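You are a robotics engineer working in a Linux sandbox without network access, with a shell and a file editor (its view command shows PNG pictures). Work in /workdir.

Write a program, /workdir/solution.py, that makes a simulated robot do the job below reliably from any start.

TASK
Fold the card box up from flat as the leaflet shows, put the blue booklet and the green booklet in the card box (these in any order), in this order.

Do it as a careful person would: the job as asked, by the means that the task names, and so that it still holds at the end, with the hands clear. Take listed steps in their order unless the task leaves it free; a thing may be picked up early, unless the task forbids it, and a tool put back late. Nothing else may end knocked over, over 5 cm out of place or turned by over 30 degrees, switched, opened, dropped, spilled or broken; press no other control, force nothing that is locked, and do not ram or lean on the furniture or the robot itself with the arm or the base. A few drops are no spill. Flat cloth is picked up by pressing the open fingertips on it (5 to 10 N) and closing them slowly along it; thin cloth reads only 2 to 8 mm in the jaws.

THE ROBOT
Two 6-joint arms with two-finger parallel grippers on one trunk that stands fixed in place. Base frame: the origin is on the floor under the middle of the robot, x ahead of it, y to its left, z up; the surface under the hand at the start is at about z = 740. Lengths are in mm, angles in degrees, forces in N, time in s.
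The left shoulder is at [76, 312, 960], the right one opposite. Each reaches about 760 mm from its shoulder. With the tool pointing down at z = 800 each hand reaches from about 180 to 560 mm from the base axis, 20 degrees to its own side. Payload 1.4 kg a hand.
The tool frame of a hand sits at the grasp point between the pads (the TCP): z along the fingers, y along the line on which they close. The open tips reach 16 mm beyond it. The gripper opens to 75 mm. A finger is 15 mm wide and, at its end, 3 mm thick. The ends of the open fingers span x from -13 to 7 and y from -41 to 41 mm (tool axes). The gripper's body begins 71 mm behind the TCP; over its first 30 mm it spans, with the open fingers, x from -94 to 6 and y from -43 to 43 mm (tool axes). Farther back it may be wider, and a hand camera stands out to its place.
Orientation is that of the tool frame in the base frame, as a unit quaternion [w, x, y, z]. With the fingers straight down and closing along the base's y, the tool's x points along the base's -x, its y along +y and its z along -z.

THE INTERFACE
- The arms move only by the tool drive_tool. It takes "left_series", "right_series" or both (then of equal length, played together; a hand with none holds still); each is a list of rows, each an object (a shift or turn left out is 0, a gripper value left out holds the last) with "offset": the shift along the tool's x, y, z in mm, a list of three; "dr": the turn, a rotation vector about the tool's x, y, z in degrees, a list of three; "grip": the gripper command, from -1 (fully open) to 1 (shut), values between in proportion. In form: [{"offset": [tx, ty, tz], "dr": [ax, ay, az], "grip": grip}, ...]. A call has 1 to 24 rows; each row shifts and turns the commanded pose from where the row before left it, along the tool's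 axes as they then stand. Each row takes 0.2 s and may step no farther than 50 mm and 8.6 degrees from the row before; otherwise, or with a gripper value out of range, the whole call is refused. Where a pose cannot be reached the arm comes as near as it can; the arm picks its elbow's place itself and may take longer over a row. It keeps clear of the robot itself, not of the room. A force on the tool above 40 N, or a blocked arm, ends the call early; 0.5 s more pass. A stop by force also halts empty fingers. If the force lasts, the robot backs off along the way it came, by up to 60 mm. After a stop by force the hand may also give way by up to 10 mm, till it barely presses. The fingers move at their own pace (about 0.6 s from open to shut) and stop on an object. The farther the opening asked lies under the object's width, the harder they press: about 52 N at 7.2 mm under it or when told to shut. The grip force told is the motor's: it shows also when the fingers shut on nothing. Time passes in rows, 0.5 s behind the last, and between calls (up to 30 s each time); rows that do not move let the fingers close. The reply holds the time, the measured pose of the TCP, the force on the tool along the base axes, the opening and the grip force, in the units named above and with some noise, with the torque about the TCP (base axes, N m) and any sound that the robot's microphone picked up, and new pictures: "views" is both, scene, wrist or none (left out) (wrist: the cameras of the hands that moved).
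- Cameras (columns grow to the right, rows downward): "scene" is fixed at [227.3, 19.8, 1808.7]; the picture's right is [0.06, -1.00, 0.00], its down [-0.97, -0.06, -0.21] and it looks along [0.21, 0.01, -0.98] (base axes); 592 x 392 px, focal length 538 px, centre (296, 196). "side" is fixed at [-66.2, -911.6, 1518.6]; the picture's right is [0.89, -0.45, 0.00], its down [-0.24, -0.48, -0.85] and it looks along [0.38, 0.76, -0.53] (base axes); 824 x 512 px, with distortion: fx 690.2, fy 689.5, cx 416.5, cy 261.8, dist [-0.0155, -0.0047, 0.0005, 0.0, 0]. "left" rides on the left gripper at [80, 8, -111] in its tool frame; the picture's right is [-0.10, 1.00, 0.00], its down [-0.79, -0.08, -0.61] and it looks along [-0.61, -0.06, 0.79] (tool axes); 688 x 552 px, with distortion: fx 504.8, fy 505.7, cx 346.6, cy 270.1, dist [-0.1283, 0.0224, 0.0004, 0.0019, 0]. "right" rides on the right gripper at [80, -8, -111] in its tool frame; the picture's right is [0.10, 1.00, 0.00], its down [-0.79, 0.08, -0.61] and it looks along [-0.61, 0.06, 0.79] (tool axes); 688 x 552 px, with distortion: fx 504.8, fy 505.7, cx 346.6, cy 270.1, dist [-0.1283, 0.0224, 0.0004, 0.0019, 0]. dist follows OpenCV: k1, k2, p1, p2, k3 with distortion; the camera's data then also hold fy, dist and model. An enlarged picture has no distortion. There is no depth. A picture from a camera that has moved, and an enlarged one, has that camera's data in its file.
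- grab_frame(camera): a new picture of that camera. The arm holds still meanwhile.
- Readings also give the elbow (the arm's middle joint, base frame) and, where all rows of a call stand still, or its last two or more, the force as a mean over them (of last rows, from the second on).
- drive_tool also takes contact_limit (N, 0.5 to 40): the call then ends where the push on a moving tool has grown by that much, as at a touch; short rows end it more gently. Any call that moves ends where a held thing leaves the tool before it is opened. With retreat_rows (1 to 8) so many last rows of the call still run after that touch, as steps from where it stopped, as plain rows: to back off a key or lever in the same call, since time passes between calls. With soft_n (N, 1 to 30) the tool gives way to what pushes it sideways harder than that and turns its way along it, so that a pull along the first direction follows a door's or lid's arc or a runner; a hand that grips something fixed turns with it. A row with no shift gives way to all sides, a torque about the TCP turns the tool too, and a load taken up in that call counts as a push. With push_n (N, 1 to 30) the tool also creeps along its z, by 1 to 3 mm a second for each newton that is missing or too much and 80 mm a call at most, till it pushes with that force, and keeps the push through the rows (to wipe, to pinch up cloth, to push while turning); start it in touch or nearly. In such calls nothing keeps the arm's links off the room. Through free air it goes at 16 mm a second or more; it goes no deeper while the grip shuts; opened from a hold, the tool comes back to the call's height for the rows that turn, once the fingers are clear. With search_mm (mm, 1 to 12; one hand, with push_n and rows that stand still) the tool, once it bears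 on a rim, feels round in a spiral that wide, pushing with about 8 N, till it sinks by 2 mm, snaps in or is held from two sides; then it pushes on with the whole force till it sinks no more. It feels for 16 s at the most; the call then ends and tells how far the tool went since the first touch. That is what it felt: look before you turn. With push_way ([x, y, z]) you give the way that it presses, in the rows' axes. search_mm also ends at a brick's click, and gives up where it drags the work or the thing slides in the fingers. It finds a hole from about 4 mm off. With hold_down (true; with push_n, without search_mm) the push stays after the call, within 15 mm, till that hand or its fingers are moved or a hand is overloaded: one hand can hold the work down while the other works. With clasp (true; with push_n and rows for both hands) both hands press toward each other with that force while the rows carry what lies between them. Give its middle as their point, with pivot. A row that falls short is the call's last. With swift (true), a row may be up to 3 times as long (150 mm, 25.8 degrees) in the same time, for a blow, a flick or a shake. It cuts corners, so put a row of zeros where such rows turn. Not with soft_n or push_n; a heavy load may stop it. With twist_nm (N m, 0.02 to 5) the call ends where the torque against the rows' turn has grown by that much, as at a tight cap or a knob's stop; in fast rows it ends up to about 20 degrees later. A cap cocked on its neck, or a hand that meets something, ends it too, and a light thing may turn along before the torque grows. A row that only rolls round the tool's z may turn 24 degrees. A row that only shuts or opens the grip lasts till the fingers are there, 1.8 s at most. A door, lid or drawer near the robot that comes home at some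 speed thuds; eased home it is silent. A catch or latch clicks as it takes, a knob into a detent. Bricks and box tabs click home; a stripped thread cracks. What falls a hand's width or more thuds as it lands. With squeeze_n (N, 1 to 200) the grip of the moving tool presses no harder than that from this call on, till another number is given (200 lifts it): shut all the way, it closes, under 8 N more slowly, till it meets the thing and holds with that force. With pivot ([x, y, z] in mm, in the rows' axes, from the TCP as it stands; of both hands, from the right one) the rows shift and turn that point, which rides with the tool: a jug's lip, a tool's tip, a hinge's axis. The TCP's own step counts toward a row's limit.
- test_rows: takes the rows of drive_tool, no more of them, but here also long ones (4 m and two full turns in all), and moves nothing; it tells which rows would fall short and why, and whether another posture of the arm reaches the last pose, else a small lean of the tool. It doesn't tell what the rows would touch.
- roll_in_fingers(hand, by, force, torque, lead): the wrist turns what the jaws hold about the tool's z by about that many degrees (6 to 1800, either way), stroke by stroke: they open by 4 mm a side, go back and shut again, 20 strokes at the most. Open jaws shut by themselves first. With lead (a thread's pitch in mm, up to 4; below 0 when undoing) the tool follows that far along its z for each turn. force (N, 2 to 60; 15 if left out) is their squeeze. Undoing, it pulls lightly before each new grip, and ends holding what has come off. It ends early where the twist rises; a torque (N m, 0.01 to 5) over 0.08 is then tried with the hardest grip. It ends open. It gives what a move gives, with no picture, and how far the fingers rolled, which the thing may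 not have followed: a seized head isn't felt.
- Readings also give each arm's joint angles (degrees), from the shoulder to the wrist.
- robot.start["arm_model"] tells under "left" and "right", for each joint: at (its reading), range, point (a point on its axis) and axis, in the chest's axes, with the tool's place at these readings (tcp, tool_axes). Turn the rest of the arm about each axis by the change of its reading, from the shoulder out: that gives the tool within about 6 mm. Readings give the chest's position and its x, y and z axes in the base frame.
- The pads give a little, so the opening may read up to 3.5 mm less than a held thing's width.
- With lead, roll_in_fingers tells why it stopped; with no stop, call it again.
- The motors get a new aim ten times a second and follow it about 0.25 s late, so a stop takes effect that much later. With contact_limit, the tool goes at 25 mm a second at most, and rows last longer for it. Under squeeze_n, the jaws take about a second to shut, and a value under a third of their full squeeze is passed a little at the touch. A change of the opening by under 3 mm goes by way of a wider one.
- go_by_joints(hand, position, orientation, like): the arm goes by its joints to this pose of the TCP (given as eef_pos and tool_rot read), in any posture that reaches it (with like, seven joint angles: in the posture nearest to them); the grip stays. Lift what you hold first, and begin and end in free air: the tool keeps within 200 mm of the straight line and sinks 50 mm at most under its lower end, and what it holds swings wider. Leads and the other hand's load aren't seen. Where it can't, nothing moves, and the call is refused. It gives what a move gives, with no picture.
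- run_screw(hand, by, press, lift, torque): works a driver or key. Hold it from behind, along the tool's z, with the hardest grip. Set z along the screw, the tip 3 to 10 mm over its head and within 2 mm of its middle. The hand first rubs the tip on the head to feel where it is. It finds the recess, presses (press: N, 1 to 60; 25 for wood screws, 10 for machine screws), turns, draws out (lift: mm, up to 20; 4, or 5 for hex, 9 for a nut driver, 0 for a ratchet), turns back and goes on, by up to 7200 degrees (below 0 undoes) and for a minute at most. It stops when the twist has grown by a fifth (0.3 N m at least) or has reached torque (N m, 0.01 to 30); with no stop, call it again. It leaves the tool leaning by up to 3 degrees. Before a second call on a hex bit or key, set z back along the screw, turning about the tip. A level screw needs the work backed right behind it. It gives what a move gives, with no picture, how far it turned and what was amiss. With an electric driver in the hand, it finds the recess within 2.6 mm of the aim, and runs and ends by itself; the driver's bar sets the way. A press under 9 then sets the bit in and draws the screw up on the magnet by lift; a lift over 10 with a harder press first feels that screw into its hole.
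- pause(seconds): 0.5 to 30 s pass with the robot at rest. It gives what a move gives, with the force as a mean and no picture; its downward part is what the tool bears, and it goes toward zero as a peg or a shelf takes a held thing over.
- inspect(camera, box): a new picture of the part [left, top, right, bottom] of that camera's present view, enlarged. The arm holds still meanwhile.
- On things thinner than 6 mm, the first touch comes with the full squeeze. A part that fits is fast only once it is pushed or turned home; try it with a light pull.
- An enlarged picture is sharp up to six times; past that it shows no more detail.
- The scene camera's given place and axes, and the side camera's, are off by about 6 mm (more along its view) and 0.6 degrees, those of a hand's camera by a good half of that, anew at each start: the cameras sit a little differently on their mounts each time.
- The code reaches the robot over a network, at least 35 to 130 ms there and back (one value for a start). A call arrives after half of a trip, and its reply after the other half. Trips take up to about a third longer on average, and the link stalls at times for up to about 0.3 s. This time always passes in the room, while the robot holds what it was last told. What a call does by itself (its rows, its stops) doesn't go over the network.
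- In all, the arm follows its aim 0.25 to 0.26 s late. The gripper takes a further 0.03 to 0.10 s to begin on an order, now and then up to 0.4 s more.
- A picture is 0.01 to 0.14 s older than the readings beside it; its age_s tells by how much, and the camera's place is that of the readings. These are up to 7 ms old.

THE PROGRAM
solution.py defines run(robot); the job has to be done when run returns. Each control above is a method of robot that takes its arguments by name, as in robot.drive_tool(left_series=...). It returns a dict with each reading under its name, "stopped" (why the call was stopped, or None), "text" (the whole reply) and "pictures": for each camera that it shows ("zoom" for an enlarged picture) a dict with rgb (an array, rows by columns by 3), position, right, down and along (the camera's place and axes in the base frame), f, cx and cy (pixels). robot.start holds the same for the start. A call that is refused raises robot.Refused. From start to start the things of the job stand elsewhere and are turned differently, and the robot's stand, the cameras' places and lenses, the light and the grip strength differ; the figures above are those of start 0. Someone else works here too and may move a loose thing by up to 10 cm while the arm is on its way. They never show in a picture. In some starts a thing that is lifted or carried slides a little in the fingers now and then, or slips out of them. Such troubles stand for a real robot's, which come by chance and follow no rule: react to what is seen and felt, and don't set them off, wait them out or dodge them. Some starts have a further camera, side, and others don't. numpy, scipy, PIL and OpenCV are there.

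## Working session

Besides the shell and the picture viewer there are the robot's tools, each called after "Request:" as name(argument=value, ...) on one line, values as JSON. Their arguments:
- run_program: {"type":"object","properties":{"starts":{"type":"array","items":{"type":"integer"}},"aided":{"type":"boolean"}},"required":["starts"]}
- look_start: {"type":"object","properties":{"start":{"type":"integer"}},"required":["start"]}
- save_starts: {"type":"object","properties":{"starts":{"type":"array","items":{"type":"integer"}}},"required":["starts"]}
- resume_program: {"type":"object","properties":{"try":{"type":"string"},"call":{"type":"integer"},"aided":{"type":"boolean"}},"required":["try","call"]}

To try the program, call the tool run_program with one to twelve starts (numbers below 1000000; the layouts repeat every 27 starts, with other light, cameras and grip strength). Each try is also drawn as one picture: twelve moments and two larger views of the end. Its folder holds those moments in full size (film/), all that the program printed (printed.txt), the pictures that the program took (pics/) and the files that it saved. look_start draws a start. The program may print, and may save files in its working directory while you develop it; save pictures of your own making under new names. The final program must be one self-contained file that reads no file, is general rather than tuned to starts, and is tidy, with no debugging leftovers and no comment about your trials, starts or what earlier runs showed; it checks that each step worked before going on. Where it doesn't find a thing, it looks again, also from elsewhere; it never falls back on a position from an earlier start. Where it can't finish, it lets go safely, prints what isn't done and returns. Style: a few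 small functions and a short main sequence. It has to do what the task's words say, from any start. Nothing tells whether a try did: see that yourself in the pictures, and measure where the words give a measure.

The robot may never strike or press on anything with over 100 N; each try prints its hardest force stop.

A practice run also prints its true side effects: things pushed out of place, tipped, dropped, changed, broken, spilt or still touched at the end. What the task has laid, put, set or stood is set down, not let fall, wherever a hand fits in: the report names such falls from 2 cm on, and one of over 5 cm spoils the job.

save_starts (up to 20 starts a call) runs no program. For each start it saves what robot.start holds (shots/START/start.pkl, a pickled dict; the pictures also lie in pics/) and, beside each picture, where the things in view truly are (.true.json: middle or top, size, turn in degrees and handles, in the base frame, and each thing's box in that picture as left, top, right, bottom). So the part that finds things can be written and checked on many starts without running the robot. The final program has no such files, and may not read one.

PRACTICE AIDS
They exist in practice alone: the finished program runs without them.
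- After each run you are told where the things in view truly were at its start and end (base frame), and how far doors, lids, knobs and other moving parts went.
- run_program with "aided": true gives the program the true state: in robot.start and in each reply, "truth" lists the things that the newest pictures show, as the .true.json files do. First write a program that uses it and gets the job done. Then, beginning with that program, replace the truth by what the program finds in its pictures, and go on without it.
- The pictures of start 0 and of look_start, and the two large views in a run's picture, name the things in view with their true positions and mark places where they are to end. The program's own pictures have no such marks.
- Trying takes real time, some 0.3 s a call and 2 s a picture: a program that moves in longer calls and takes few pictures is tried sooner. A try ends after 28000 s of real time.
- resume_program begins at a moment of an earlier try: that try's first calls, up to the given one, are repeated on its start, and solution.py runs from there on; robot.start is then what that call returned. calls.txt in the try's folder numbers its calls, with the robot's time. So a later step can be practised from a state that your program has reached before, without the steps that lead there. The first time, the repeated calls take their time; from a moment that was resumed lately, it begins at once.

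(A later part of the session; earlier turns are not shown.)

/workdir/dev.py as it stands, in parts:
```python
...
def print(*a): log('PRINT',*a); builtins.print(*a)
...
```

```bash
cd /workdir && sed -n 305,760p solution.py; diff solution.py runs/075_start2026/solution.py && echo same
```

```text
    for width in np.array([10, 7.5, 5, 3, 1]) * max(0.8, view.pixels_per_mm(box)) + 1.5:
        outline = Silhouette(view, state(values)).match(width)
        if len(outline.flat) < 20:
            return box, 0
        values = robust_fit(lambda v: outline.misses(state(v)) / max(1.5, width / 3), values)
    return state(values), int((abs(outline.misses(state(values))) < 1.5).sum())


def robust_fit(misses, values):
    """Least squares that tolerates stray misses; the values are expected to be about 0 +- 1."""
    weight = 1
    for _ in range(3):
        values = least_squares(lambda v: np.r_[misses(v) * weight, v], values, method='lm', max_nfev=60).x
        weight = 1 / np.sqrt(1 + (2 * misses(values)) ** 2)
    return values


def fit_arm(arm, views, box, touches=()):
    """Find the arm's errors from its views of the flat blank (the last is new) and its touches on it.

    Gives the least number of points that agree in a view.
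    """
    def place_cameras(values):
        for view in views:
            view.set_error(values * arm.ERROR_SPREAD)

    def misses(values, outlines, noise):
        place_cameras(values)
        poses = [arm.true_pose(joints, values * arm.ERROR_SPREAD) for joints in touches]
        heights = np.repeat([(place + rot @ TIP)[2] - BOARD_Z - 2 * MID for place, rot in poses], 60) / 4
        return np.concatenate([outline.misses(box) / noise for outline in outlines] + [heights])

    def fit(yaw, reach):
        values = arm.error / arm.ERROR_SPREAD
        place_cameras(values)
        seen = slide_box(views[-1], {**box, 'yaw': box['yaw'] + yaw}, reach)
        for width in (24, 16, 10, 6, 3):
            outlines = [Silhouette(view, box).match(min(width, 6)) for view in views[:-1]]
            outlines.append(Silhouette(views[-1], seen).match(width))
            values, seen = robust_fit(lambda v: misses(v, outlines, max(2, width / 3)), values), box
            place_cameras(values)
        return min((abs(outline.misses(box)) < 2).sum() for outline in outlines), values

    fits = [fit(0, 32)] if len(views) > 1 else [fit(yaw, 100) for yaw in (0, -4, 4, -8, 8)]
    agreeing, values = max(fits, key=lambda fit: fit[0])
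    arm.error = values * arm.ERROR_SPREAD
    return agreeing


def find_cover(view, colour, near, within):
    """The middle of a booklet's cover and the direction of its short side, or None."""
    red, green, blue = np.moveaxis(view.rgb, -1, 0) / view.light
    vivid = blue - 1.6 * green + 0.6 * red if colour == 'blue' else green - np.maximum(red, blue)
    gap = np.ones((int(4 * view.picture['f'] / np.linalg.norm(view.place - near)) * 2 + 1,) * 2, np.uint8)
    best, least = None, 30
    for level in np.arange(0.01, 0.13, 0.01):
        mask = cv2.morphologyEx(np.uint8((vivid > level) & (view.light > 25)), cv2.MORPH_OPEN, np.ones((3, 3)))
        mask = cv2.morphologyEx(mask, cv2.MORPH_CLOSE, gap)
        for contour in cv2.findContours(mask, cv2.RETR_EXTERNAL, cv2.CHAIN_APPROX_SIMPLE)[0]:
            if cv2.contourArea(contour) < 300:
                continue
            points = view.on_level(contour, BOARD_Z + BOOKLET[2])[:, :2].astype(np.float32)
            middle, size, yaw = cv2.minAreaRect(points)
            area = 0.7 * cv2.contourArea(cv2.convexHull(points)) + 0.3 * cv2.contourArea(points)  # stitches notch it
            misfit = abs(np.sort(size) - BOOKLET[1::-1]).sum() + 100 * (1 - area / np.prod(size))
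            if misfit < least and np.linalg.norm(middle - near[:2]) < within:
                best, least = (np.array([*middle, BOARD_Z + BOOKLET[2]]), yaw + 90 * (size[0] > size[1])), misfit
    return best


def measure_hinge(view, box, hinge, angles):
    """The angle, among these, at which the free edges of the hinge's panel fall on edges in the picture."""
    panel = next(i for i, (_, hinges) in enumerate(PANELS) if hinges and hinges[0][0] == hinge)
    _, axis, at = PANELS[panel][1][0]
    flat = SAMPLES[panel].reshape(-1, 2, 3)
    flat, shade = flat[abs(flat[:, 0, axis] - at) > 8].reshape(-1, 3), np.log(view.light)

    def strength(angle):
        pixel, normal = with_normals(view.project(folded({**box, hinge: angle}, panel, flat)))
        line = sample(shade, pixel[:, None] + normal[:, None] * np.arange(-5, 6)[:, None])
        return np.log(0.03 + abs(line[:, 3:] - line[:, :-3]).max(1) * (line.min(1) > 0)).mean()

    return max(angles, key=strength)


# ------------------------------------------------------------------------------------------ moving

# Where a point of the tool (tip) is to be, how the tool is turned, and with what force it pushes.
Aim = namedtuple('Aim', 'place rot tip force opening', defaults=(TIP, (0, 0, 0), None))
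DOWN = np.diag([-1.0, 1.0, -1.0])


def across(back=0, inward=35):
    """Fingers down and closing across the box. Their tips lead backwards and inwards by these angles."""
    return turn(0, -back, 0) @ turn(-inward, 0, 0) @ turn(0, 0, -90) @ DOWN


def along(inward=0, yaw=0):
    """Fingers down and closing along the box."""
    return turn(-inward, 0, 0) @ turn(0, 0, yaw) @ DOWN


class Cell:
    """The robot's controls, its last readings and what is known of the box."""

    def __init__(self, robot):
        self.robot, self.reply, self.clicks = robot, robot.start, 0
        self.box = {'x': 420, 'y': 0, 'yaw': 0}
        self.laid = set()  # colours of the booklets that have been put in
        self.hands = Hand(self, 'left'), Hand(self, 'right')

    def call(self, control, **arguments):
        try:
            reply = getattr(self.robot, control)(**arguments)
        except self.robot.Refused as refusal:
            for hand in self.hands:
                hand.asked = hand.read()
            raise Failed(f'{control} was refused: {refusal}')
        self.reply = {**self.reply, **reply}
        self.clicks += reply['text'].count('click')
        for hand in self.hands:
            if reply['stopped'] or f'{hand.name} hand out of reach' in reply['text']:
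                hand.asked = hand.read()
        return reply

    def pause(self, seconds):
        self.call('pause', seconds=seconds)

    def scene(self):
        return View(self.call('grab_frame', camera='scene')['pictures']['scene'])

    def move(self, ways, step=15):
        """Take each hand through its aims. A stop because the jaws lost touch does not end the way."""
        for _ in range(8):
            plans = {hand: hand.plan(aims, step) for hand, aims in ways.items()}
            done = self.play(plans)
            if done is None:
                return
            ways = {hand: ways[hand][plan[min(done, len(plan) - 1)][2]:] for hand, plan in plans.items()}
        raise Failed('the move keeps stopping')

    def play(self, plans):
        """Drive the planned rows. Gives the number of the row where the jaws lost touch, if they did."""
        length = max(len(plan) for plan in plans.values())
        for first in range(0, length, 24):
            count, series = min(24, length - first), {}
            for hand, plan in plans.items():
                rows = [row for row, _, _ in plan[first:first + count]]
                series[hand.name + '_series'] = rows + [{'offset': [0, 0, 0]}] * (count - len(rows))
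                hand.asked = plan[:first + count][-1][1]
            reply = self.call('drive_tool', **series)
            trouble = reply['stopped'] or re.search(r'out of reach.*|$', reply['text']).group()
            if 'left the tool' in trouble:
                return first + int(re.search(r'row (\d+)', trouble).group(1)) - 1
            if trouble:
                raise Failed(trouble)
        return None


class Hand:
    """One arm with its gripper. It keeps track of the pose last asked for, from which rows count."""

    def __init__(self, cell, name):
        self.cell, self.name, self.arm = cell, name, Arm(cell.robot.start, name)
        self.mirror = np.diag([1, SIDE[name], 1])
        self.asked = self.read()
        self.put_down = []  # the aims by which it sets down what it holds

    def read(self):
        return read_pose(self.cell.reply, self.name)

    def opening(self):
        return self.cell.reply[self.name + '_opening']

    def local(self, point):
        """A point of the room in the box's frame, as this hand has it."""
        origin, axes = box_frame(self.cell.box)
        return self.mirror @ axes.T @ (point - origin)

    def pose(self, tip=TIP):
        """Where the tip truly is and how the tool is turned, in the box's frame."""
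        place, rot = self.arm.true_pose(self.arm.joints_of(self.read()))
        rot = rot @ self.mirror
        return self.local(place + rot @ tip), self.mirror @ box_frame(self.cell.box)[1].T @ rot

    def where(self, tip=TIP):
        return self.pose(tip)[0]

    def command(self, aim):
        origin, axes = box_frame(self.cell.box)
        axes = axes @ self.mirror
        return self.arm.command(origin + axes @ aim.place, axes @ aim.rot @ self.mirror,
                                self.mirror @ aim.tip, axes @ aim.force)

    def plan(self, aims, step):
        """The rows that lead through the aims, each with the pose that it asks for and its aim's number."""
        (place, rot), plan = self.asked, []
        for number, aim in enumerate(aims):
            goal, axes = self.command(aim)
            shift, twist = goal - place, rotvec(rot.T @ axes)
            count = int(max(1, np.ceil(np.linalg.norm(shift) / step), np.ceil(np.linalg.norm(twist) / 8)))
            for _ in range(count):
                row = {'offset': (rot.T @ shift / count).tolist(), 'dr': (twist / count).tolist()}
                if aim.opening is not None:
                    row['grip'] = 1 - aim.opening / 37.5
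                place, rot = place + shift / count, rot @ turn(*twist / count)
                plan.append((row, (place, rot), number))
        return plan

    def move(self, *aims, step=15):
        self.cell.move({self: aims}, step)

    def jump(self, aim):
        """Go to an aim in free air by the joints, which also sets the asked pose anew."""
        place, rot = self.command(aim)
        x, y, z, w = Rotation.from_matrix(rot).as_quat().tolist()
        self.asked = place, rot
        reply = self.cell.call('go_by_joints', hand=self.name, position=place.tolist(), orientation=[w, x, y, z],
                               like=self.cell.reply[self.name + '_joint angles'])
        if reply['stopped']:
            raise Failed(reply['stopped'])

    def jaws(self, *openings, squeeze=200):
        rows = [{'grip': 1 - opening / 37.5} for opening in openings]
        self.cell.call('drive_tool', squeeze_n=squeeze, **{self.name + '_series': rows})

    def view(self):
        self.cell.pause(0.5)  # a picture is older than its readings, so the arm has to be at rest
        picture = self.cell.call('grab_frame', camera=self.name)['pictures'][self.name]
        return View(picture, self.arm, self.read())

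# ------------------------------------------------------------------------ keeping track of the box

def park(hand):
    """Take the hand out of the scene camera's way."""
    place = hand.local(np.array([265, SIDE[hand.name] * 480, 940]))
    if np.linalg.norm(hand.where() - place) > 30:
        hand.jump(Aim(place, along(0, -SIDE[hand.name] * hand.cell.box['yaw'])))


def withdraw(hand):
    """Set down what the hand holds, let go, draw the fingers back along themselves and park."""
    way, hand.put_down = hand.put_down, []
    if way and hand.opening() > 0.8:
        with suppress(Failed):
            hand.move(*way)
    place, rot = hand.pose()
    if way or place[2] < 100:
        hand.jaws(*np.minimum(hand.opening() + np.array([13, 28]), 75).tolist())
        back = place - 60 * rot[:, 2]
        with suppress(Failed):
            hand.move(Aim(back, rot), Aim((*back[:2], max(back[2], 110)), rot), step=20)
    park(hand)


def clear(cell):
    """Withdraw both hands, a holding one last."""
    for hand in sorted(cell.hands, key=lambda hand: len(hand.put_down)):
        with suppress(Failed):
            withdraw(hand)


def search(cell):
    """Views of the work place: from the scene camera, then from the free hands at several places."""
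    yield cell.scene()
    for x, y in ((400, 180), (400, 350), (480, 280), (400, 480), (320, 280)):
        for hand in cell.hands:
            if not hand.put_down:
                hand.jump(Aim(hand.local(np.array([x, SIDE[hand.name] * y, 920])), across(0, 0)))
                view = hand.view()
                park(hand)
                yield view


def locate(cell):
    """Find the box while no hand hides it. Gives how far it is from where it was last seen."""
    last, spread = cell.box, {'x': 100, 'y': 100, 'yaw': 5, 'z': 8}
    for view in search(cell):
        fits = []
        for yaw in (0, -12, 12, -24, 24):
            if all(agreeing < 230 for _, agreeing in fits):
                box, _ = fit_box(view, {**last, 'yaw': last['yaw'] + yaw}, spread, 200)
                fits.append(fit_box(view, box, spread, 20))
        box, agreeing = max(fits, key=lambda fit: fit[1])
        if agreeing > 120:
            cell.box = {'home': box['x'], **box, 'z': 0}
            return np.hypot(box['x'] - last['x'], box['y'] - last['y'])
    raise Failed('the box is not to be seen')


def calibrate(hand):
    """Learn the arm's errors by looking at the flat blank in several postures and by touching it."""
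    cell, arm, views = hand.cell, hand.arm, []
    arm.error = np.zeros(15)

    def fit(*touches):
        if fit_arm(arm, views, cell.box, touches) < 40 or abs(arm.error / arm.ERROR_SPREAD).max() > 5:
            arm.error = np.zeros(15)
            raise Failed(f'the {hand.name} camera does not agree with the scene camera')

    x = np.clip(400 - cell.box['x'], -120, 30)
    for place, rot in (((x, 150, 110), along()), ((x - 25, 100, 60), along(45)), ((x, 110, 110), across(0, 5)),
                       ((x - 20, 60, 90), across(25)), ((x, 110, 70), across())):
        hand.move(Aim(place, rot, opening=75), step=45)
        views.append(hand.view())
        fit()
    x = np.clip(x, -40, 0)
    hand.move(Aim((x, 40, 60), across(), opening=0), Aim((x, 40, 18), across()), step=30)
    hand.move(*[Aim((x, 40, 3), across(), force=(0, 0, -5))] * 2, step=8)
    fit(arm.joints_of(hand.read()))
    hand.move(Aim((x, 40, 60), across()), Aim((x, 200, 130), across(0, 5)), step=45)
    park(hand)
    if locate(cell) > 4:
        raise Failed('the blank has moved meanwhile')


def see(hand, spread, reach, guesses=({},)):
    """Update the box from this hand's camera. Spread says which values to fit, and how sure they are."""
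    view = hand.view()
    fits = [fit_box(view, {**hand.cell.box, **guess}, spread, reach) for guess in guesses]
    box, agreeing = max(fits, key=lambda fit: fit[1] + 10 * (fit is fits[0]))
    if agreeing < 50:
        raise Failed('the box is not where it was')
    hand.cell.box = box
    return view


def look(hand, *hinges, guesses=({},)):
    """Look at the box from above this hand's end, and update its place and these hinges."""
    cell = hand.cell
    held = any(other.put_down for other in cell.hands)
    for _ in range(2):
        before = box_frame(cell.box)[0]
        hand.jump(Aim((min(0, 420 - cell.box['x']), 165, 130), across(0, 5)))
        hand.jaws(75)
        view = see(hand, {'x': 15, 'y': 15, 'yaw': 6, **dict.fromkeys(hinges, 12)}, 24 if held else 104, guesses)
        if np.linalg.norm(box_frame(cell.box)[0] - before) < 25:
            return view
    raise Failed('the box does not stay in its place')


def shift_to_reach(cell, reach, room):
    """The shift along x that brings the box within this reach, as far as this room on the board allows."""
    x = cell.box['x']
    goal = np.clip(x, *np.add(reach, cell.hands[0].arm.error[6]))
    return np.clip(goal, *np.add(room, cell.box['home'])) - x


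def shove_blank(cell):
    """Shove the blank by its two end flaps to where it lies on the board and both hands reach it well."""
    for tries_left in (3, 2, 1, 0):
        look(cell.hands[0])
        shift = shift_to_reach(cell, (350, 485), (-26, 36))
        if abs(shift) < 6 or not tries_left:
            return
        edge, way = -62 * np.sign(shift), np.sign(shift)
        at = lambda x, z, force=(0, 0, 0): Aim((x, 170, z), across(0, 15), TIP, force, 0)
        for hand in cell.hands:
            hand.jump(at(edge - 12 * way, 90))
        for step, aims in ((25, [at(edge - 12 * way, 14)]),
                           (6, [at(edge - 12 * way, 0, (0, 0, -3)), at(edge + shift, 0, (1.5 * way, 0, -3))]),
                           (15, [at(edge + shift - 8 * way, 4), at(edge + shift - 8 * way, 70)])):
            cell.move(dict.fromkeys(cell.hands, aims), step)
        cell.box['x'] += shift


# ---------------------------------------------------------------------------------- the long walls

GRIP_Y = 32                     # where a hand takes the front wall
BACK_REST = 37                  # the angle that the back wall keeps once the blank has been tipped up
FRONT_FINGER = (5, -37.5, 16)   # tip of the open finger that is nearer the robot, in tool axes
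BACK_FINGER = (5, 20, 16)       # tip of the other one, at an opening of 40


def on_wall(y, angle, reach=21, lift=0, force=(0, 0, 0), opening=None):
    """The jaws astride the front wall, which stands at this angle, their tips at this reach from its hinge."""
    c, s = cos_sin(angle)
    return Aim((-WALL_X - reach * c, y, MID + reach * s + lift), across(90 - angle), TIP, force, opening)


def on_tipped_wall(tilt, angle, shift=0, force=(0, 0, 0), opening=None, floor=0):
    """The same while the base is tipped up about the back wall's crease and drawn along by shift."""
    c, s = cos_sin(tilt)
    aim = on_wall(GRIP_Y, angle, 22, floor + 2 * WALL_X * s, force, opening)
    return aim._replace(place=np.add(aim.place, (shift + 2 * WALL_X * (1 - c), 0, 0)))


def on_edge(floor, tilt, lean, depth, push):
    """The front finger on the edge of the tipped blank, with its tip reaching past it by depth."""
    (c, s), (lean_c, lean_s), rub = cos_sin(tilt), cos_sin(lean), min(2, 0.5 + tilt / 14)
    place = WALL_X - 171 * c + depth * lean_s, GRIP_Y, floor + 171 * s - depth * lean_c
    return Aim(place, across(lean), FRONT_FINGER, (push * c + rub * s, 0, rub * c - push * s))


def check_wall(holder):
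    if not 0.8 < holder.opening() < 7:
        raise Failed('the front wall is not in the jaws')


def pin_back_wall(hand):
    """Press the flat back wall on the board, nearer its crease where it overhangs the board's edge."""
    overhang = max(0, hand.cell.box['x'] - hand.cell.box['home'] - 28)
    at = lambda z, force=(0, 0, 0): Aim((94 - overhang, 5, z), across(-overhang / 2), TIP, force, 0)
    hand.move(at(75), at(16), step=40)
    hand.move(at(3), at(3, (-3, 0, -15)), step=8)
    return at(12)


def flick_front_edge(hand):
    """Rub the blank's front edge upwards till the base stays tipped up. Gives the board's height and the tilt."""
    at = lambda x, z, force=(0, 0, 0): Aim((x, GRIP_Y, z), across(5), FRONT_FINGER, force, 75)
    for _ in range(5):
        hand.move(at(-126, 45), at(-123, 12), step=40)
        hand.move(at(-120, 0, (0, 0, -3)), step=4)
        floor = hand.where(FRONT_FINGER)[2]
        hand.move(at(-110, floor, (5.5, 0, -3)), step=5)
        hand.move(*[on_edge(floor, tilt, 5, 0, push) for tilt, push in ((8, 6), (21, 7), (36, 7))], step=50)
        hand.move(at(-128, 100), step=30)
        see(hand, {'x': 3, 'y': 3, 'yaw': 2, 'tilt': 5}, 20, [{'tilt': tilt} for tilt in (4, 14, 24, 36)])
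        tilt = hand.cell.box.pop('tilt')
        if tilt > 2:
            return floor, tilt
    raise Failed('the front edge does not come up')


def bite_front_wall(hand, floor, tilt):
    """Get a finger under the raised edge, tip the base up further and shut the jaws on the front wall."""
    height = 171 * cos_sin(tilt)[1]
    depth = min(20, height - 3)
    before = lambda z, lean: Aim((-124, GRIP_Y, z), across(lean), FRONT_FINGER)
    hand.move(before(height + 10, 5), step=30)
    hand.move(before(floor + height - depth, 8), on_edge(floor, tilt, 12, depth, 3.5), step=8)
    hand.move(*[on_edge(floor, max(t, tilt), lean, depth, 3.5) for t, lean in np.linspace((tilt, 12), (25, 25), 4)[1:]],
              step=25)
    hand.move(on_edge(floor, max(31, tilt), 29, depth / 2 + 14, 2), on_edge(floor, 35, 32, 30, 1),
              on_edge(floor, 38, 35, 32, 0))
    hand.move(*[on_tipped_wall(50, 55, opening=opening, floor=floor) for opening in (60, 40, 20, 0, 0, 0, 0)], step=40)
    check_wall(hand)
    hand.put_down = [on_tipped_wall(30, 60), on_tipped_wall(0, 75)]


def raise_front(holder, worker):
    """Tip the blank up about the back wall's crease, take the front wall in the jaws and fold it."""
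    cell = worker.cell
    shove_blank(cell)
    worker.jump(Aim((max(-110, 290 - cell.box['x']), 200, 130), across(0, 5)))
    off_wall = pin_back_wall(holder)
    floor, tilt = flick_front_edge(worker)
    bite_front_wall(worker, floor, tilt)
    at = lambda *way, force=(0, 0, 0): on_tipped_wall(*way, force=force, floor=floor)
    worker.move(at(58, 66, force=(1.7, 0, 1.1)), at(68, 76, force=(1.9, 0, 0.7)), step=12)
    cell.pause(3)
    worker.move(at(58, 64), at(46, 56))
    holder.move(off_wall, Aim((100, 40, 60), across()), Aim((50, 130, 120), across()), step=25)
    shift = shift_to_reach(cell, (378, 378), (-85, 62))
    worker.move(at(30, 60, shift / 2), at(15, 65, shift), at(0, 75, shift, force=(0, 0, -2)))
same
```

```bash
cd /workdir && python3 - <<'E'
from PIL import Image, ImageDraw
import glob
def sheet(run, names, out):
    ims=[Image.open(f'runs/{run}/pics/{n}.png').convert('RGB') for n in names]
    W,H=592,475
    s=Image.new('RGB',(W*3,H*((len(ims)+2)//3)))
    for i,(im,n) in enumerate(zip(ims,names)):
        im.thumbnail((W,H)); ImageDraw.Draw(im).text((4,4),n,fill='red'); s.paste(im,(i%3*W,i//3*H))
    s.save(out)
sheet('075_start2026',['248_scene','249_scene','253_left','256_left','260_scene','266_left'],'view/a.png')
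E
ls runs/075_start5020/pics | grep png | tail -22
```

```text
122_left.png
139_left.png
178_left.png
187_right.png
203_right.png
240_scene.png
241_scene.png
245_left.png
248_left.png
261_scene.png
262_scene.png
263_scene.png
267_left.png
270_left.png
284_scene.png
285_scene.png
286_scene.png
287_scene.png
291_right.png
294_right.png
308_scene.png
309_scene.png
```

View /workdir/view/a.png

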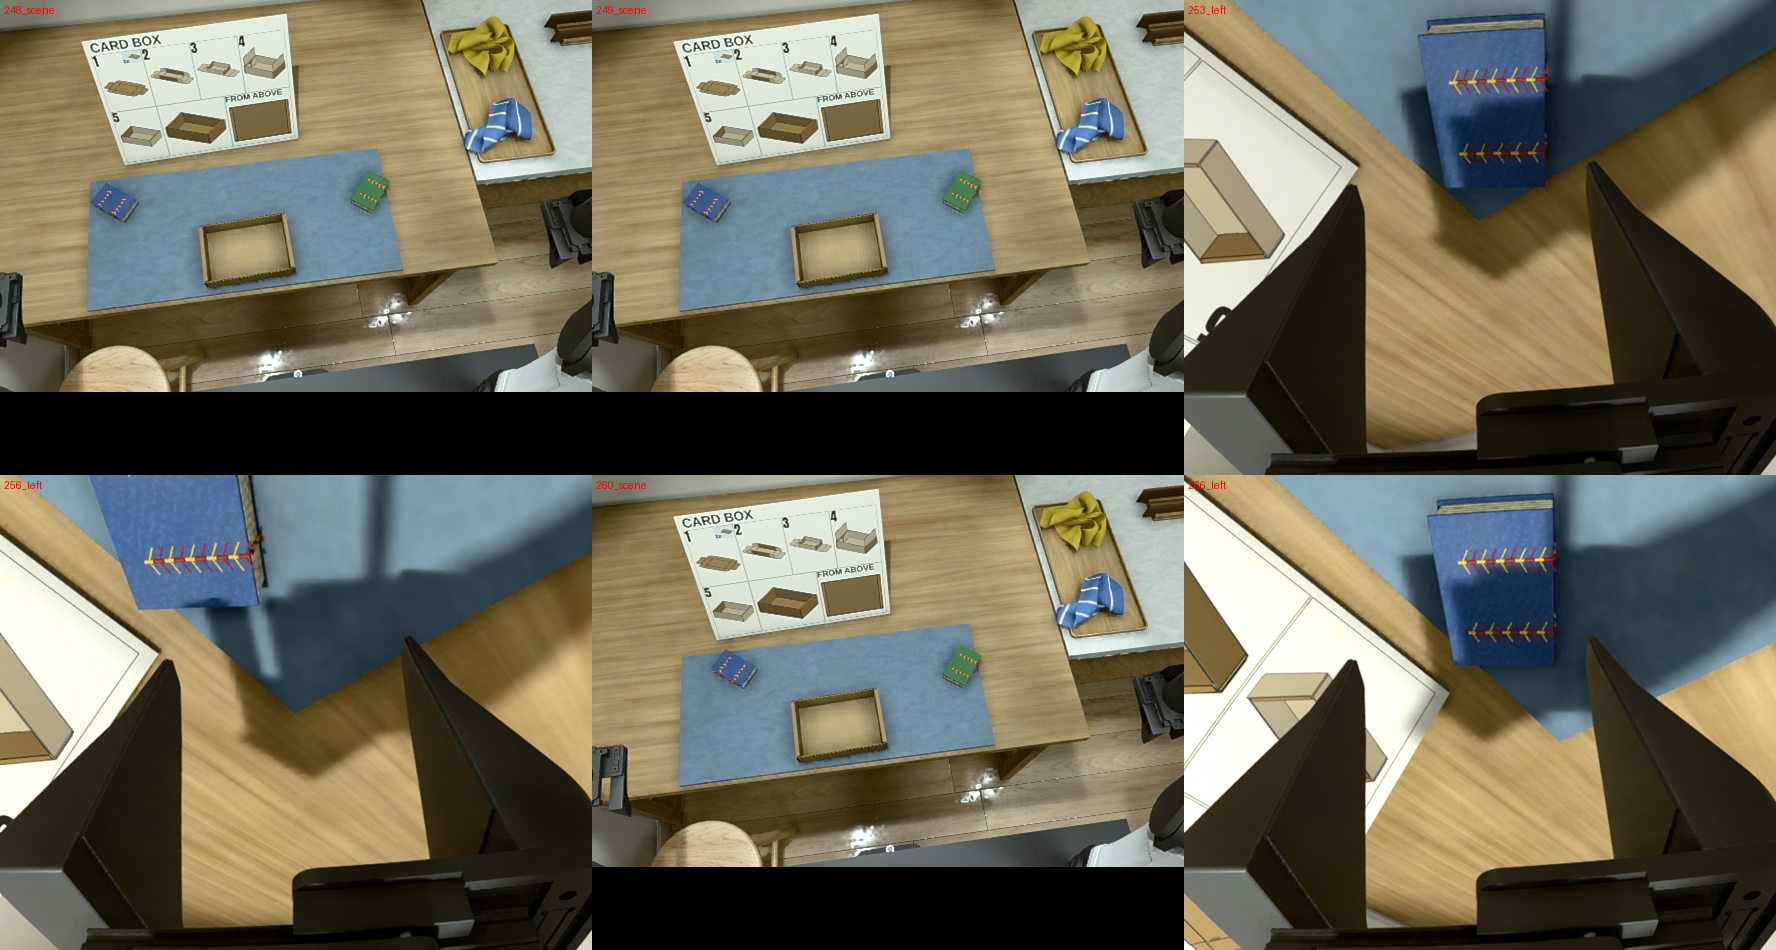

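```bash
cd /workdir && cat > sh2.py <<'E'
import sys
from PIL import Image, ImageDraw
def sheet(run, names, out):
    ims=[Image.open(f'runs/{run}/pics/{n}.png').convert('RGB') for n in names]
    W,H=500,400
    s=Image.new('RGB',(W*3,H*((len(ims)+2)//3)))
    for i,(im,n) in enumerate(zip(ims,names)):
        im.thumbnail((W,H)); ImageDraw.Draw(im).text((4,4),n,fill='red'); s.paste(im,(i%3*W,i//3*H))
    s.save(out)
sheet(sys.argv[1], sys.argv[2:], 'view/a.png')
E
python3 sh2.py 075_start5020 241_scene 245_left 248_left 261_scene 267_left 309_scene; sed -n 245,262p runs/075_start5020/calls.txt | cut -c1-200
```

```text
245 404.0 s drive_tool
246 405.8 s go_by_joints
247 405.9 s grab_frame
248 406.7 s grab_frame
249 406.9 s grab_frame
250 408.0 s grab_frame
251 409.0 s drive_tool
252 410.4 s go_by_joints
253 411.5 s pause
254 411.7 s grab_frame
255 412.8 s drive_tool
256 413.9 s pause
257 414.1 s grab_frame
258 415.0 s drive_tool
259 416.0 s drive_tool
260 418.1 s drive_tool
261 418.9 s drive_tool
262 421.6 s drive_tool
```

View /workdir/view/a.png

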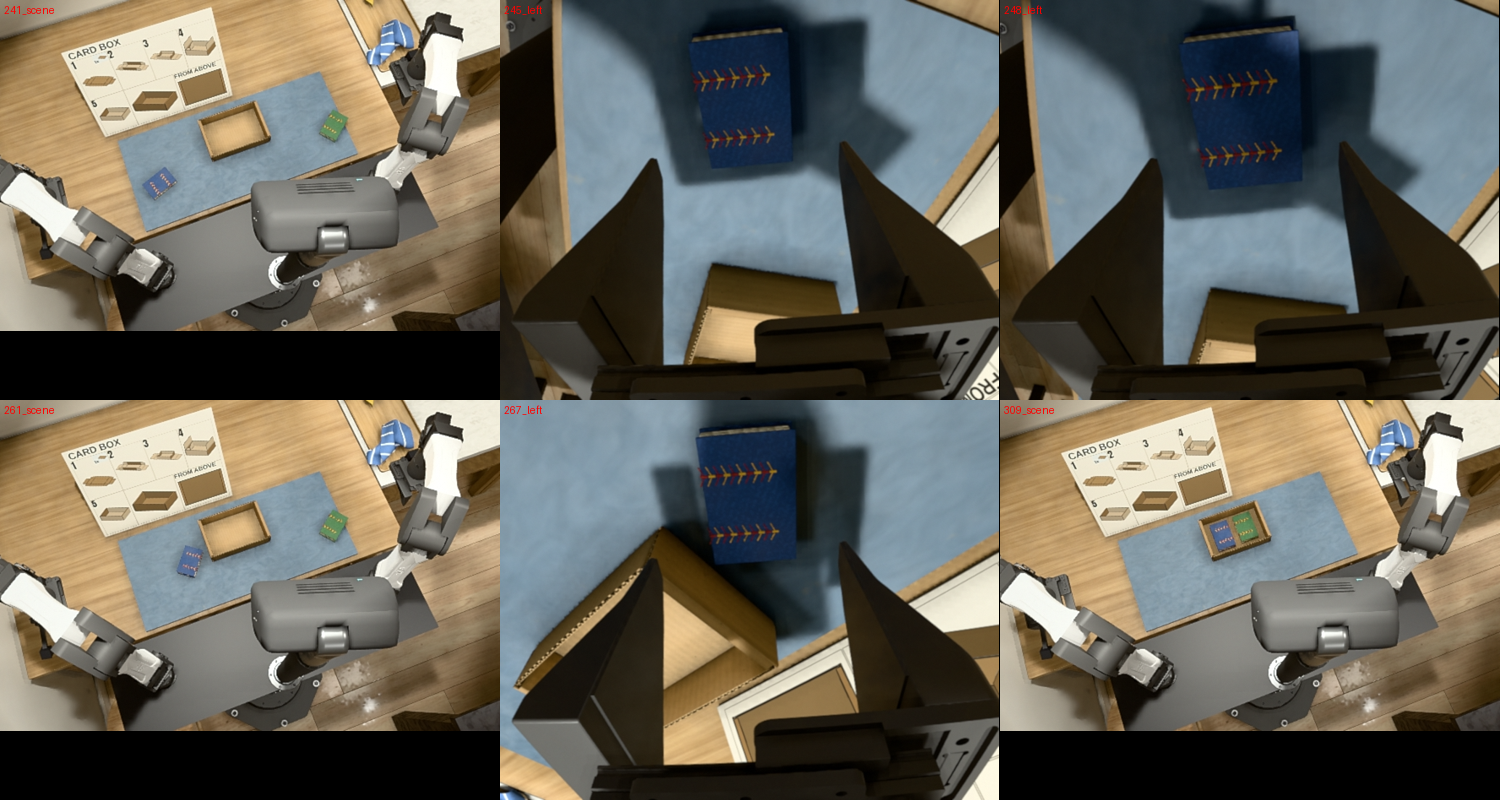

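```bash
cd /workdir && sed -n 256,278p runs/075_start5020/calls.txt | cut -c1-200; ls runs/075_start5020/film; cat runs/075_start5020/pics/248_left.json | head -40
```

```text
256 413.9 s pause
257 414.1 s grab_frame
258 415.0 s drive_tool
259 416.0 s drive_tool
260 418.1 s drive_tool
261 418.9 s drive_tool
262 421.6 s drive_tool
263 423.0 s drive_tool
264 426.1 s drive_tool
265 427.5 s drive_tool
266 429.0 s drive_tool
267 430.0 s drive_tool
268 431.8 s drive_tool
269 433.5 s go_by_joints
270 433.6 s grab_frame
271 434.9 s grab_frame
00_0s.png
01_40s.png
02_62s.png
03_93s.png
04_137s.png
05_177s.png
06_254s.png
07_315s.png
08_379s.png
09_407s.png
10_430s.png
11_435s.png
{"position": [294.3, 324.2, 942.9], "right": [0.958, 0.2792, 0.0658], "down": [0.1681, -0.7323, 0.6599], "along": [0.2324, -0.6212, -0.7484], "f": 504.8, "cx": 346.6, "cy": 270.1, "fy": 505.7, "dist": [-0.1283, 0.0224, 0.0004, 0.0019, 0], "model": "radial", "age_s": 0.088}
```

View /workdir/runs/075_start5020/film.png

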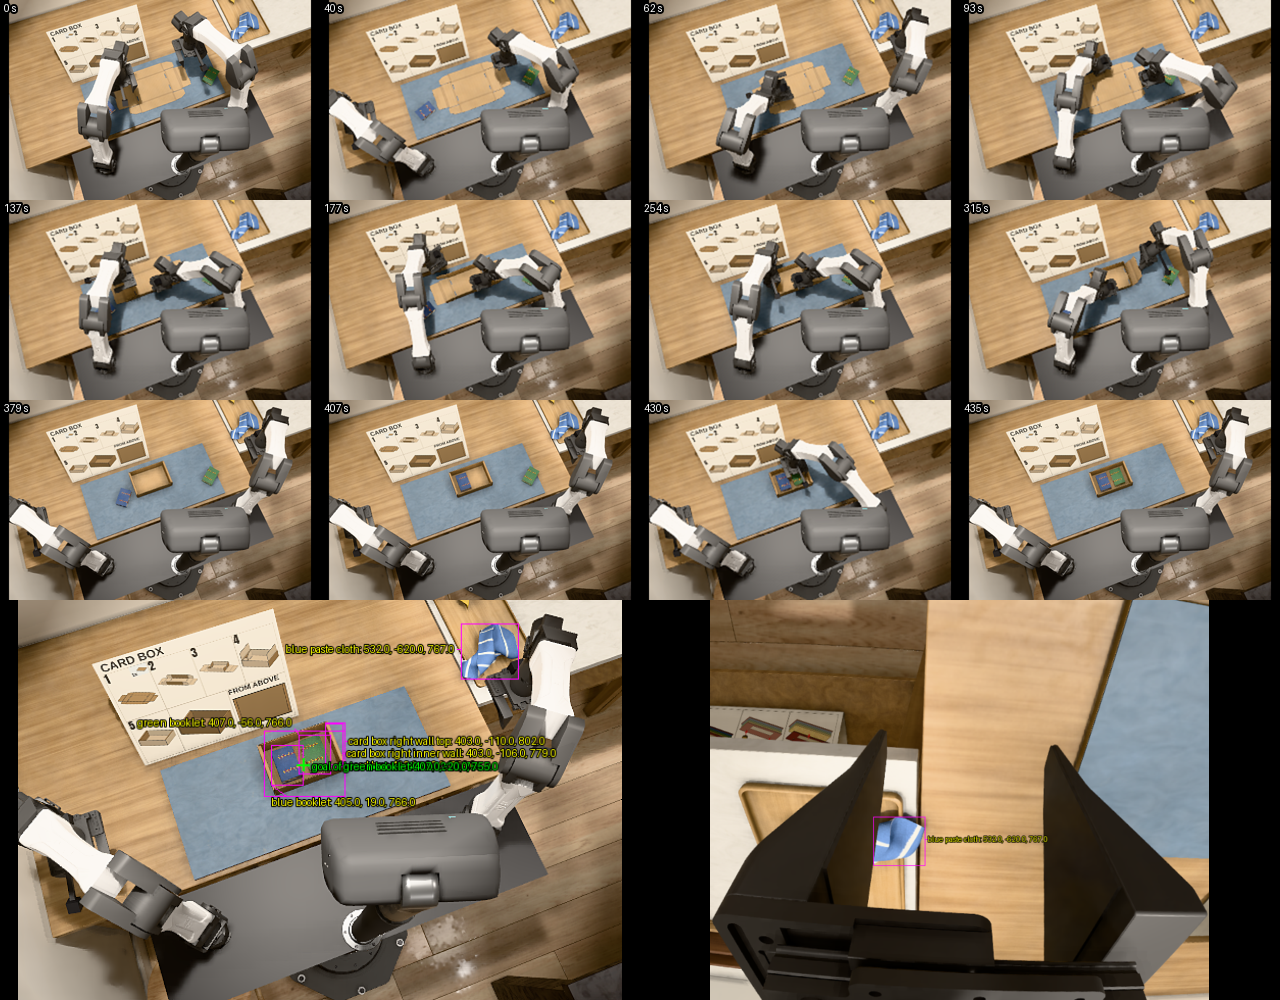

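```bash
cd /workdir && cat mk.sh; ls old/v75; cp solution.py /tmp/final_v75.py; cat > solution.py <<'E'
def run(robot):
    print(robot.start['text'][:1500])
    print(robot.start.get('stopped'), robot.start['left_opening'], robot.start['left_eef_pos'])
E
```

```text
#!/bin/bash
# mk.sh -> dev build; mk.sh final; mk.sh RUNDIRPREFIX CALL 'python body of resumed(cell,left,right)'
cd /workdir
if [ "$1" = final ]; then cat p1.py p2.py p3.py p4.py > solution.py; exit; fi
cat p1.py p2.py p3.py p4.py dev.py > solution.py
if [ -n "$2" ]; then python3 - "$@" >> solution.py <<'P'
import sys,glob,pickle
H=pickle.load(open(glob.glob('runs/%s*/hist.pkl'%sys.argv[1])[0],'rb')); print('STATE=%r'%H[int(sys.argv[2])])
print('def resumed(cell,left,right):\n'+''.join('    '+l+'\n' for l in sys.argv[3].split('\n')))
P
fi
python3 -m py_compile solution.py
p1.py
p2.py
p3.py
p4.py
```

Request:
resume_program(try="075_start5020", call=264)

```text
start 5020: the program ran to its end; ended at 426 s after 0 calls; force stops 0; side effects: pocket green is still touched; picture: runs/076_start5020/film.png
truly, at the start (base frame, mm): card box middle [370.0, -12.0, 753.0], turned -90.0 degrees; blue booklet middle [329.0, 244.0, 763.0], turned 21.0 degrees; card box inside top [374.0, -12.0, 755.0], turned -90.0 degrees; green booklet middle [317.0, -314.0, 763.0], turned -141.0 degrees; card box left front ear middle [285.0, 104.0, 753.0], turned to 0.0 degrees (shut 90.0, open 0.0); card box right inner wall middle [370.0, -184.0, 753.0], turned to 0.0 degrees (shut 90.0, open 0.0); card box right wall top middle [370.0, -157.0, 753.0], turned to 0.0 degrees (shut 90.0, open 0.0); card box left wall top middle [369.0, 132.0, 753.0], turned to 0.0 degrees (shut 90.0, open 0.0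); card box left outer wall middle [369.0, 105.0, 753.0], turned to 0.0 degrees (shut 90.0, open 0.0); card box left inner wall middle [369.0, 159.0, 753.0], turned to 0.0 degrees (shut 90.0, open 0.0); card box right outer wall middle [370.0, -130.0, 753.0], turned to 0.0 degrees (shut 90.0, open 0.0); card box right front ear middle [286.0, -130.0, 753.0], turned to 0.0 degrees (shut 90.0, open 0.0); card box right back ear middle [454.0, -129.0, 753.0], turned to 0.0 degrees (shut 90.0, open 0.0); card box left back ear middle [453.0, 105.0, 753.0], turned to 0.0 degrees (shut 90.0, open 0.0); card box front wall middle [284.0, -13.0, 753.0], turned to 0.0 degrees (shut 90.0, open 0.0); blue work board middle [360.0, -12.0, 746.0], turned -90.0 degrees
truly, at the end (base frame, mm): card box middle [403.0, -20.0, 753.0], turned -90.0 degrees; blue booklet middle [405.0, 19.0, 766.0], turned 90.0 degrees; card box inside top [407.0, -20.0, 755.0], turned -90.0 degrees; green booklet middle [406.0, -56.0, 835.0], turned -90.0 degrees; card box right wall top middle [403.0, -110.0, 802.0], turned to 81.4 degrees (shut 90.0, open 0.0); card box right inner wall middle [403.0, -106.0, 779.0], turned to 97.7 degrees (shut 90.0, open 0.0); card box right outer wall middle [403.0, -113.0, 778.0], turned to 89.4 degrees (shut 90.0, open 0.0); card box right front ear middle [368.0, -110.0, 777.0], turned to 89.5 degrees (shut 90.0, open 0.0); card box right back ear middle [438.0, -110.0, 777.0], turned to 89.5 degrees (shut 90.0, open 0.0); card box front wall middle [341.0, -20.0, 778.0], turned to 88.6 degrees (shut 90.0, open 0.0); card box back wall middle [465.0, -19.0, 778.0], turned to 88.5 degrees (shut 90.0, open 0.0); blue work board middle [360.0, -12.0, 746.0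], turned -90.0 degrees; card box left wall top middle [402.0, 71.0, 802.0], turned to 81.3 degrees (shut 90.0, open 0.0); card box left inner wall middle [402.0, 67.0, 779.0], turned to 97.7 degrees (shut 90.0, open 0.0); card box left outer wall middle [402.0, 74.0, 778.0], turned to 89.5 degrees (shut 90.0, open 0.0); card box left front ear middle [367.0, 70.0, 777.0], turned to 89.5 degrees (shut 90.0, open 0.0)
truly, parts that move: card box left front ear turns from 90 (shut) to 0 (open) degrees: 0 at the start, 0 to 155.5 on the way, 89.5 at the end; card box right inner wall turns from 90 (shut) to 0 (open) degrees: 0 at the start, 0 to 110.2 on the way, 97.7 at the end; card box right wall top turns from 90 (shut) to 0 (open) degrees: 0 at the start, 0 to 99.8 on the way, 81.4 at the end; card box left wall top turns from 90 (shut) to 0 (open) degrees: 0 at the start, 0 to 99.5 on the way, 81.3 at the end; card box left outer wall turns from 90 (shut) to 0 (open) degrees: 0 at the start, 0 to 90.6 on the way, 89.5 at the end; card box left inner wall turns from 90 (shut) to 0 (open) degrees: 0 at the start, 0 to 110.1 on the way, 97.7 at the end; card box right outer wall turns from 90 (shut) to 0 (open) degrees: 0 at the start, 0 to 90.6 on the way, 89.4 at the end; card box right front ear turns from 90 (shut) to 0 (open) degrees: 0 at the start, 0 to 158.1 on the way, 89.5 at the end
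time_s: 426.1
left_eef_pos: [255.4, 490.9, 959.9]
left_tool_rot: [0.033, -0.011, 0.999, 0.022]
left_contact_force: [0.9, 0.6, 0.1]
left_moment: [0.02, 0.02, 0.02]
left_opening: 64.1
left_finger_force: 0.1
left_joint angles: [-38.9, 3.5, 0.0, 105.0, 66.9, 89.7, -37.6]
left_elbow: [86.4, 322.6, 1223.8]
right_eef_pos: [399.9, -50.2, 844.6]
right_tool_rot: [0.017, -0.023, 1.0, 0.01]
right_contact_force: [-3.9, -2.8, 0.1]
right_moment: [0.0, 0.02, -0.05]
right_opening: 56.4
right_finger_force: 30.1
right_joint angles: [33.3, 44.5, 0.0, 73.6, 59.7, 90.1, 30.6]
right_elbow: [232.9, -185.5, 1149.5]
right joints allow a turn about the tool's z of: [90.0, -150.0]
chest position: [0.1, 0.1, 959.9]
chest axes: [[1.0, 0.0, 0.0], [0.0, 1.0, 0.0], [0.0, 0.0, 1.0]]
None 64.1 [255.4, 490.9, 959.9]
```

```bash
cd /workdir && sed -n 200,230p runs/075_start5020/calls.txt | cut -c1-200
```

```text
200 347.5 s go_by_joints
201 349.0 s drive_tool
202 350.4 s drive_tool
203 352.3 s drive_tool
204 354.0 s go_by_joints
205 354.1 s grab_frame
206 355.4 s grab_frame
207 356.4 s drive_tool
208 357.9 s go_by_joints
209 359.0 s pause
210 359.2 s grab_frame
211 360.3 s drive_tool
212 361.4 s pause
213 361.6 s grab_frame
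214 362.5 s drive_tool
215 363.5 s drive_tool
216 365.6 s drive_tool
217 366.4 s drive_tool
218 368.8 s drive_tool
219 370.3 s drive_tool
220 373.0 s drive_tool
221 374.0 s drive_tool
222 375.1 s drive_tool
223 376.8 s drive_tool
224 378.5 s go_by_joints
225 378.6 s grab_frame
226 379.4 s grab_frame
227 380.7 s grab_frame
228 381.9 s drive_tool
229 383.6 s go_by_joints
230 384.7 s pause
```

Request:
resume_program(try="075_start5020", call=220)

```text
start 5020: the program ran to its end; ended at 373 s after 0 calls; force stops 0; side effects: pocket blue was dropped, not set down; blue booklet was let fall 6 cm into its place; picture: runs/077_start5020/film.png
truly, at the start (base frame, mm): card box middle [370.0, -12.0, 753.0], turned -90.0 degrees; blue booklet middle [329.0, 244.0, 763.0], turned 21.0 degrees; card box inside top [374.0, -12.0, 755.0], turned -90.0 degrees; green booklet middle [317.0, -314.0, 763.0], turned -141.0 degrees; card box left front ear middle [285.0, 104.0, 753.0], turned to 0.0 degrees (shut 90.0, open 0.0); card box right inner wall middle [370.0, -184.0, 753.0], turned to 0.0 degrees (shut 90.0, open 0.0); card box right wall top middle [370.0, -157.0, 753.0], turned to 0.0 degrees (shut 90.0, open 0.0); card box left wall top middle [369.0, 132.0, 753.0], turned to 0.0 degrees (shut 90.0, open 0.0); card box left outer wall middle [369.0, 105.0, 753.0], turned to 0.0 degrees (shut 90.0, open 0.0); card box left inner wall middle [369.0, 159.0, 753.0], turned to 0.0 degrees (shut 90.0, open 0.0); card box right outer wall middle [370.0, -130.0, 753.0], turned to 0.0 degrees (shut 90.0, open 0.0); card box right front ear middle [286.0, -130.0, 753.0], turned to 0.0 degrees (shut 90.0, open 0.0); card box right back ear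 middle [454.0, -129.0, 753.0], turned to 0.0 degrees (shut 90.0, open 0.0); card box left back ear middle [453.0, 105.0, 753.0], turned to 0.0 degrees (shut 90.0, open 0.0); card box front wall middle [284.0, -13.0, 753.0], turned to 0.0 degrees (shut 90.0, open 0.0); blue work board middle [360.0, -12.0, 746.0], turned -90.0 degrees
truly, at the end (base frame, mm): card box middle [403.0, -19.0, 753.0], turned -90.0 degrees; blue booklet middle [362.0, 138.0, 763.0], turned 53.0 degrees; card box inside top [407.0, -19.0, 755.0], turned -90.0 degrees; green booklet middle [317.0, -314.0, 763.0], turned -141.0 degrees; card box left wall top middle [403.0, 72.0, 802.0], turned to 80.9 degrees (shut 90.0, open 0.0); card box left inner wall middle [403.0, 68.0, 779.0], turned to 98.1 degrees (shut 90.0, open 0.0); card box left outer wall middle [403.0, 75.0, 778.0], turned to 89.5 degrees (shut 90.0, open 0.0); card box left front ear middle [368.0, 71.0, 777.0], turned to 89.5 degrees (shut 90.0, open 0.0); card box left back ear middle [438.0, 71.0, 777.0], turned to 89.5 degrees (shut 90.0, open 0.0); card box front wall middle [341.0, -19.0, 778.0], turned to 88.6 degrees (shut 90.0, open 0.0); blue work board middle [360.0, -12.0, 746.0], turned -90.0 degrees; card box back wall middle [465.0, -19.0, 778.0], turned to 88.5 degrees (shut 90.0, open 0.0); card box right wall top middle [403.0, -109.0, 802.0], turned to 81.4 degrees (shut 90.0, open 0.0); card box right inner wall middle [403.0, -105.0, 779.0], turned to 97.7 degrees (shut 90.0, open 0.0); card box right front ear middle [368.0, -109.0, 777.0], turned to 89.5 degrees (shut 90.0, open 0.0); card box right outer wall middle [403.0, -112.0, 778.0], turned to 89.4 degrees (shut 90.0, open 0.0)
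truly, parts that move: card box left front ear turns from 90 (shut) to 0 (open) degrees: 0 at the start, 0 to 155.5 on the way, 89.5 at the end; card box right inner wall turns from 90 (shut) to 0 (open) degrees: 0 at the start, 0 to 110.2 on the way, 97.7 at the end; card box right wall top turns from 90 (shut) to 0 (open) degrees: 0 at the start, 0 to 99.8 on the way, 81.4 at the end; card box left wall top turns from 90 (shut) to 0 (open) degrees: 0 at the start, 0 to 99.5 on the way, 80.9 at the end; card box left outer wall turns from 90 (shut) to 0 (open) degrees: 0 at the start, 0 to 90.6 on the way, 89.5 at the end; card box left inner wall turns from 90 (shut) to 0 (open) degrees: 0 at the start, 0 to 110.1 on the way, 98.1 at the end; card box right outer wall turns from 90 (shut) to 0 (open) degrees: 0 at the start, 0 to 90.6 on the way, 89.4 at the end; card box right front ear turns from 90 (shut) to 0 (open) degrees: 0 at the start, 0 to 158.1 on the way, 89.5 at the end
time_s: 373.0
left_eef_pos: [383.5, 48.5, 850.8]
left_tool_rot: [0.036, 0.099, 0.994, -0.026]
left_contact_force: [-2.8, 2.2, -0.4]
left_moment: [-0.06, -0.01, 0.05]
left_opening: 15.2
left_finger_force: 0.1
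left_joint angles: [35.2, 39.1, 0.0, 81.1, 54.8, 89.5, 23.8]
left_elbow: [210.4, 192.6, 1165.8]
right_eef_pos: [252.7, -490.1, 957.9]
right_tool_rot: [0.014, -0.018, 1.0, -0.017]
right_contact_force: [0.8, 0.5, 0.7]
right_moment: [-0.04, 0.02, -0.04]
right_opening: 50.7
right_finger_force: 0.0
right_joint angles: [-38.3, 4.6, 0.0, 104.6, 68.3, 90.4, -40.4]
right_elbow: [93.9, -322.5, 1224.5]
left joints allow a turn about the tool's z of: [150.0, -90.0]
chest position: [0.1, 0.1, 959.9]
chest axes: [[1.0, 0.0, 0.0], [0.0, 1.0, 0.0], [0.0, 0.0, 1.0]]
stopped in row 10 (left hand): the held thing left the tool; the commanded pose is now the measured one
stopped in row 10 (left hand): the held thing left the tool; the commanded pose is now the measured one 15.2 [383.5, 48.5, 850.8]
```

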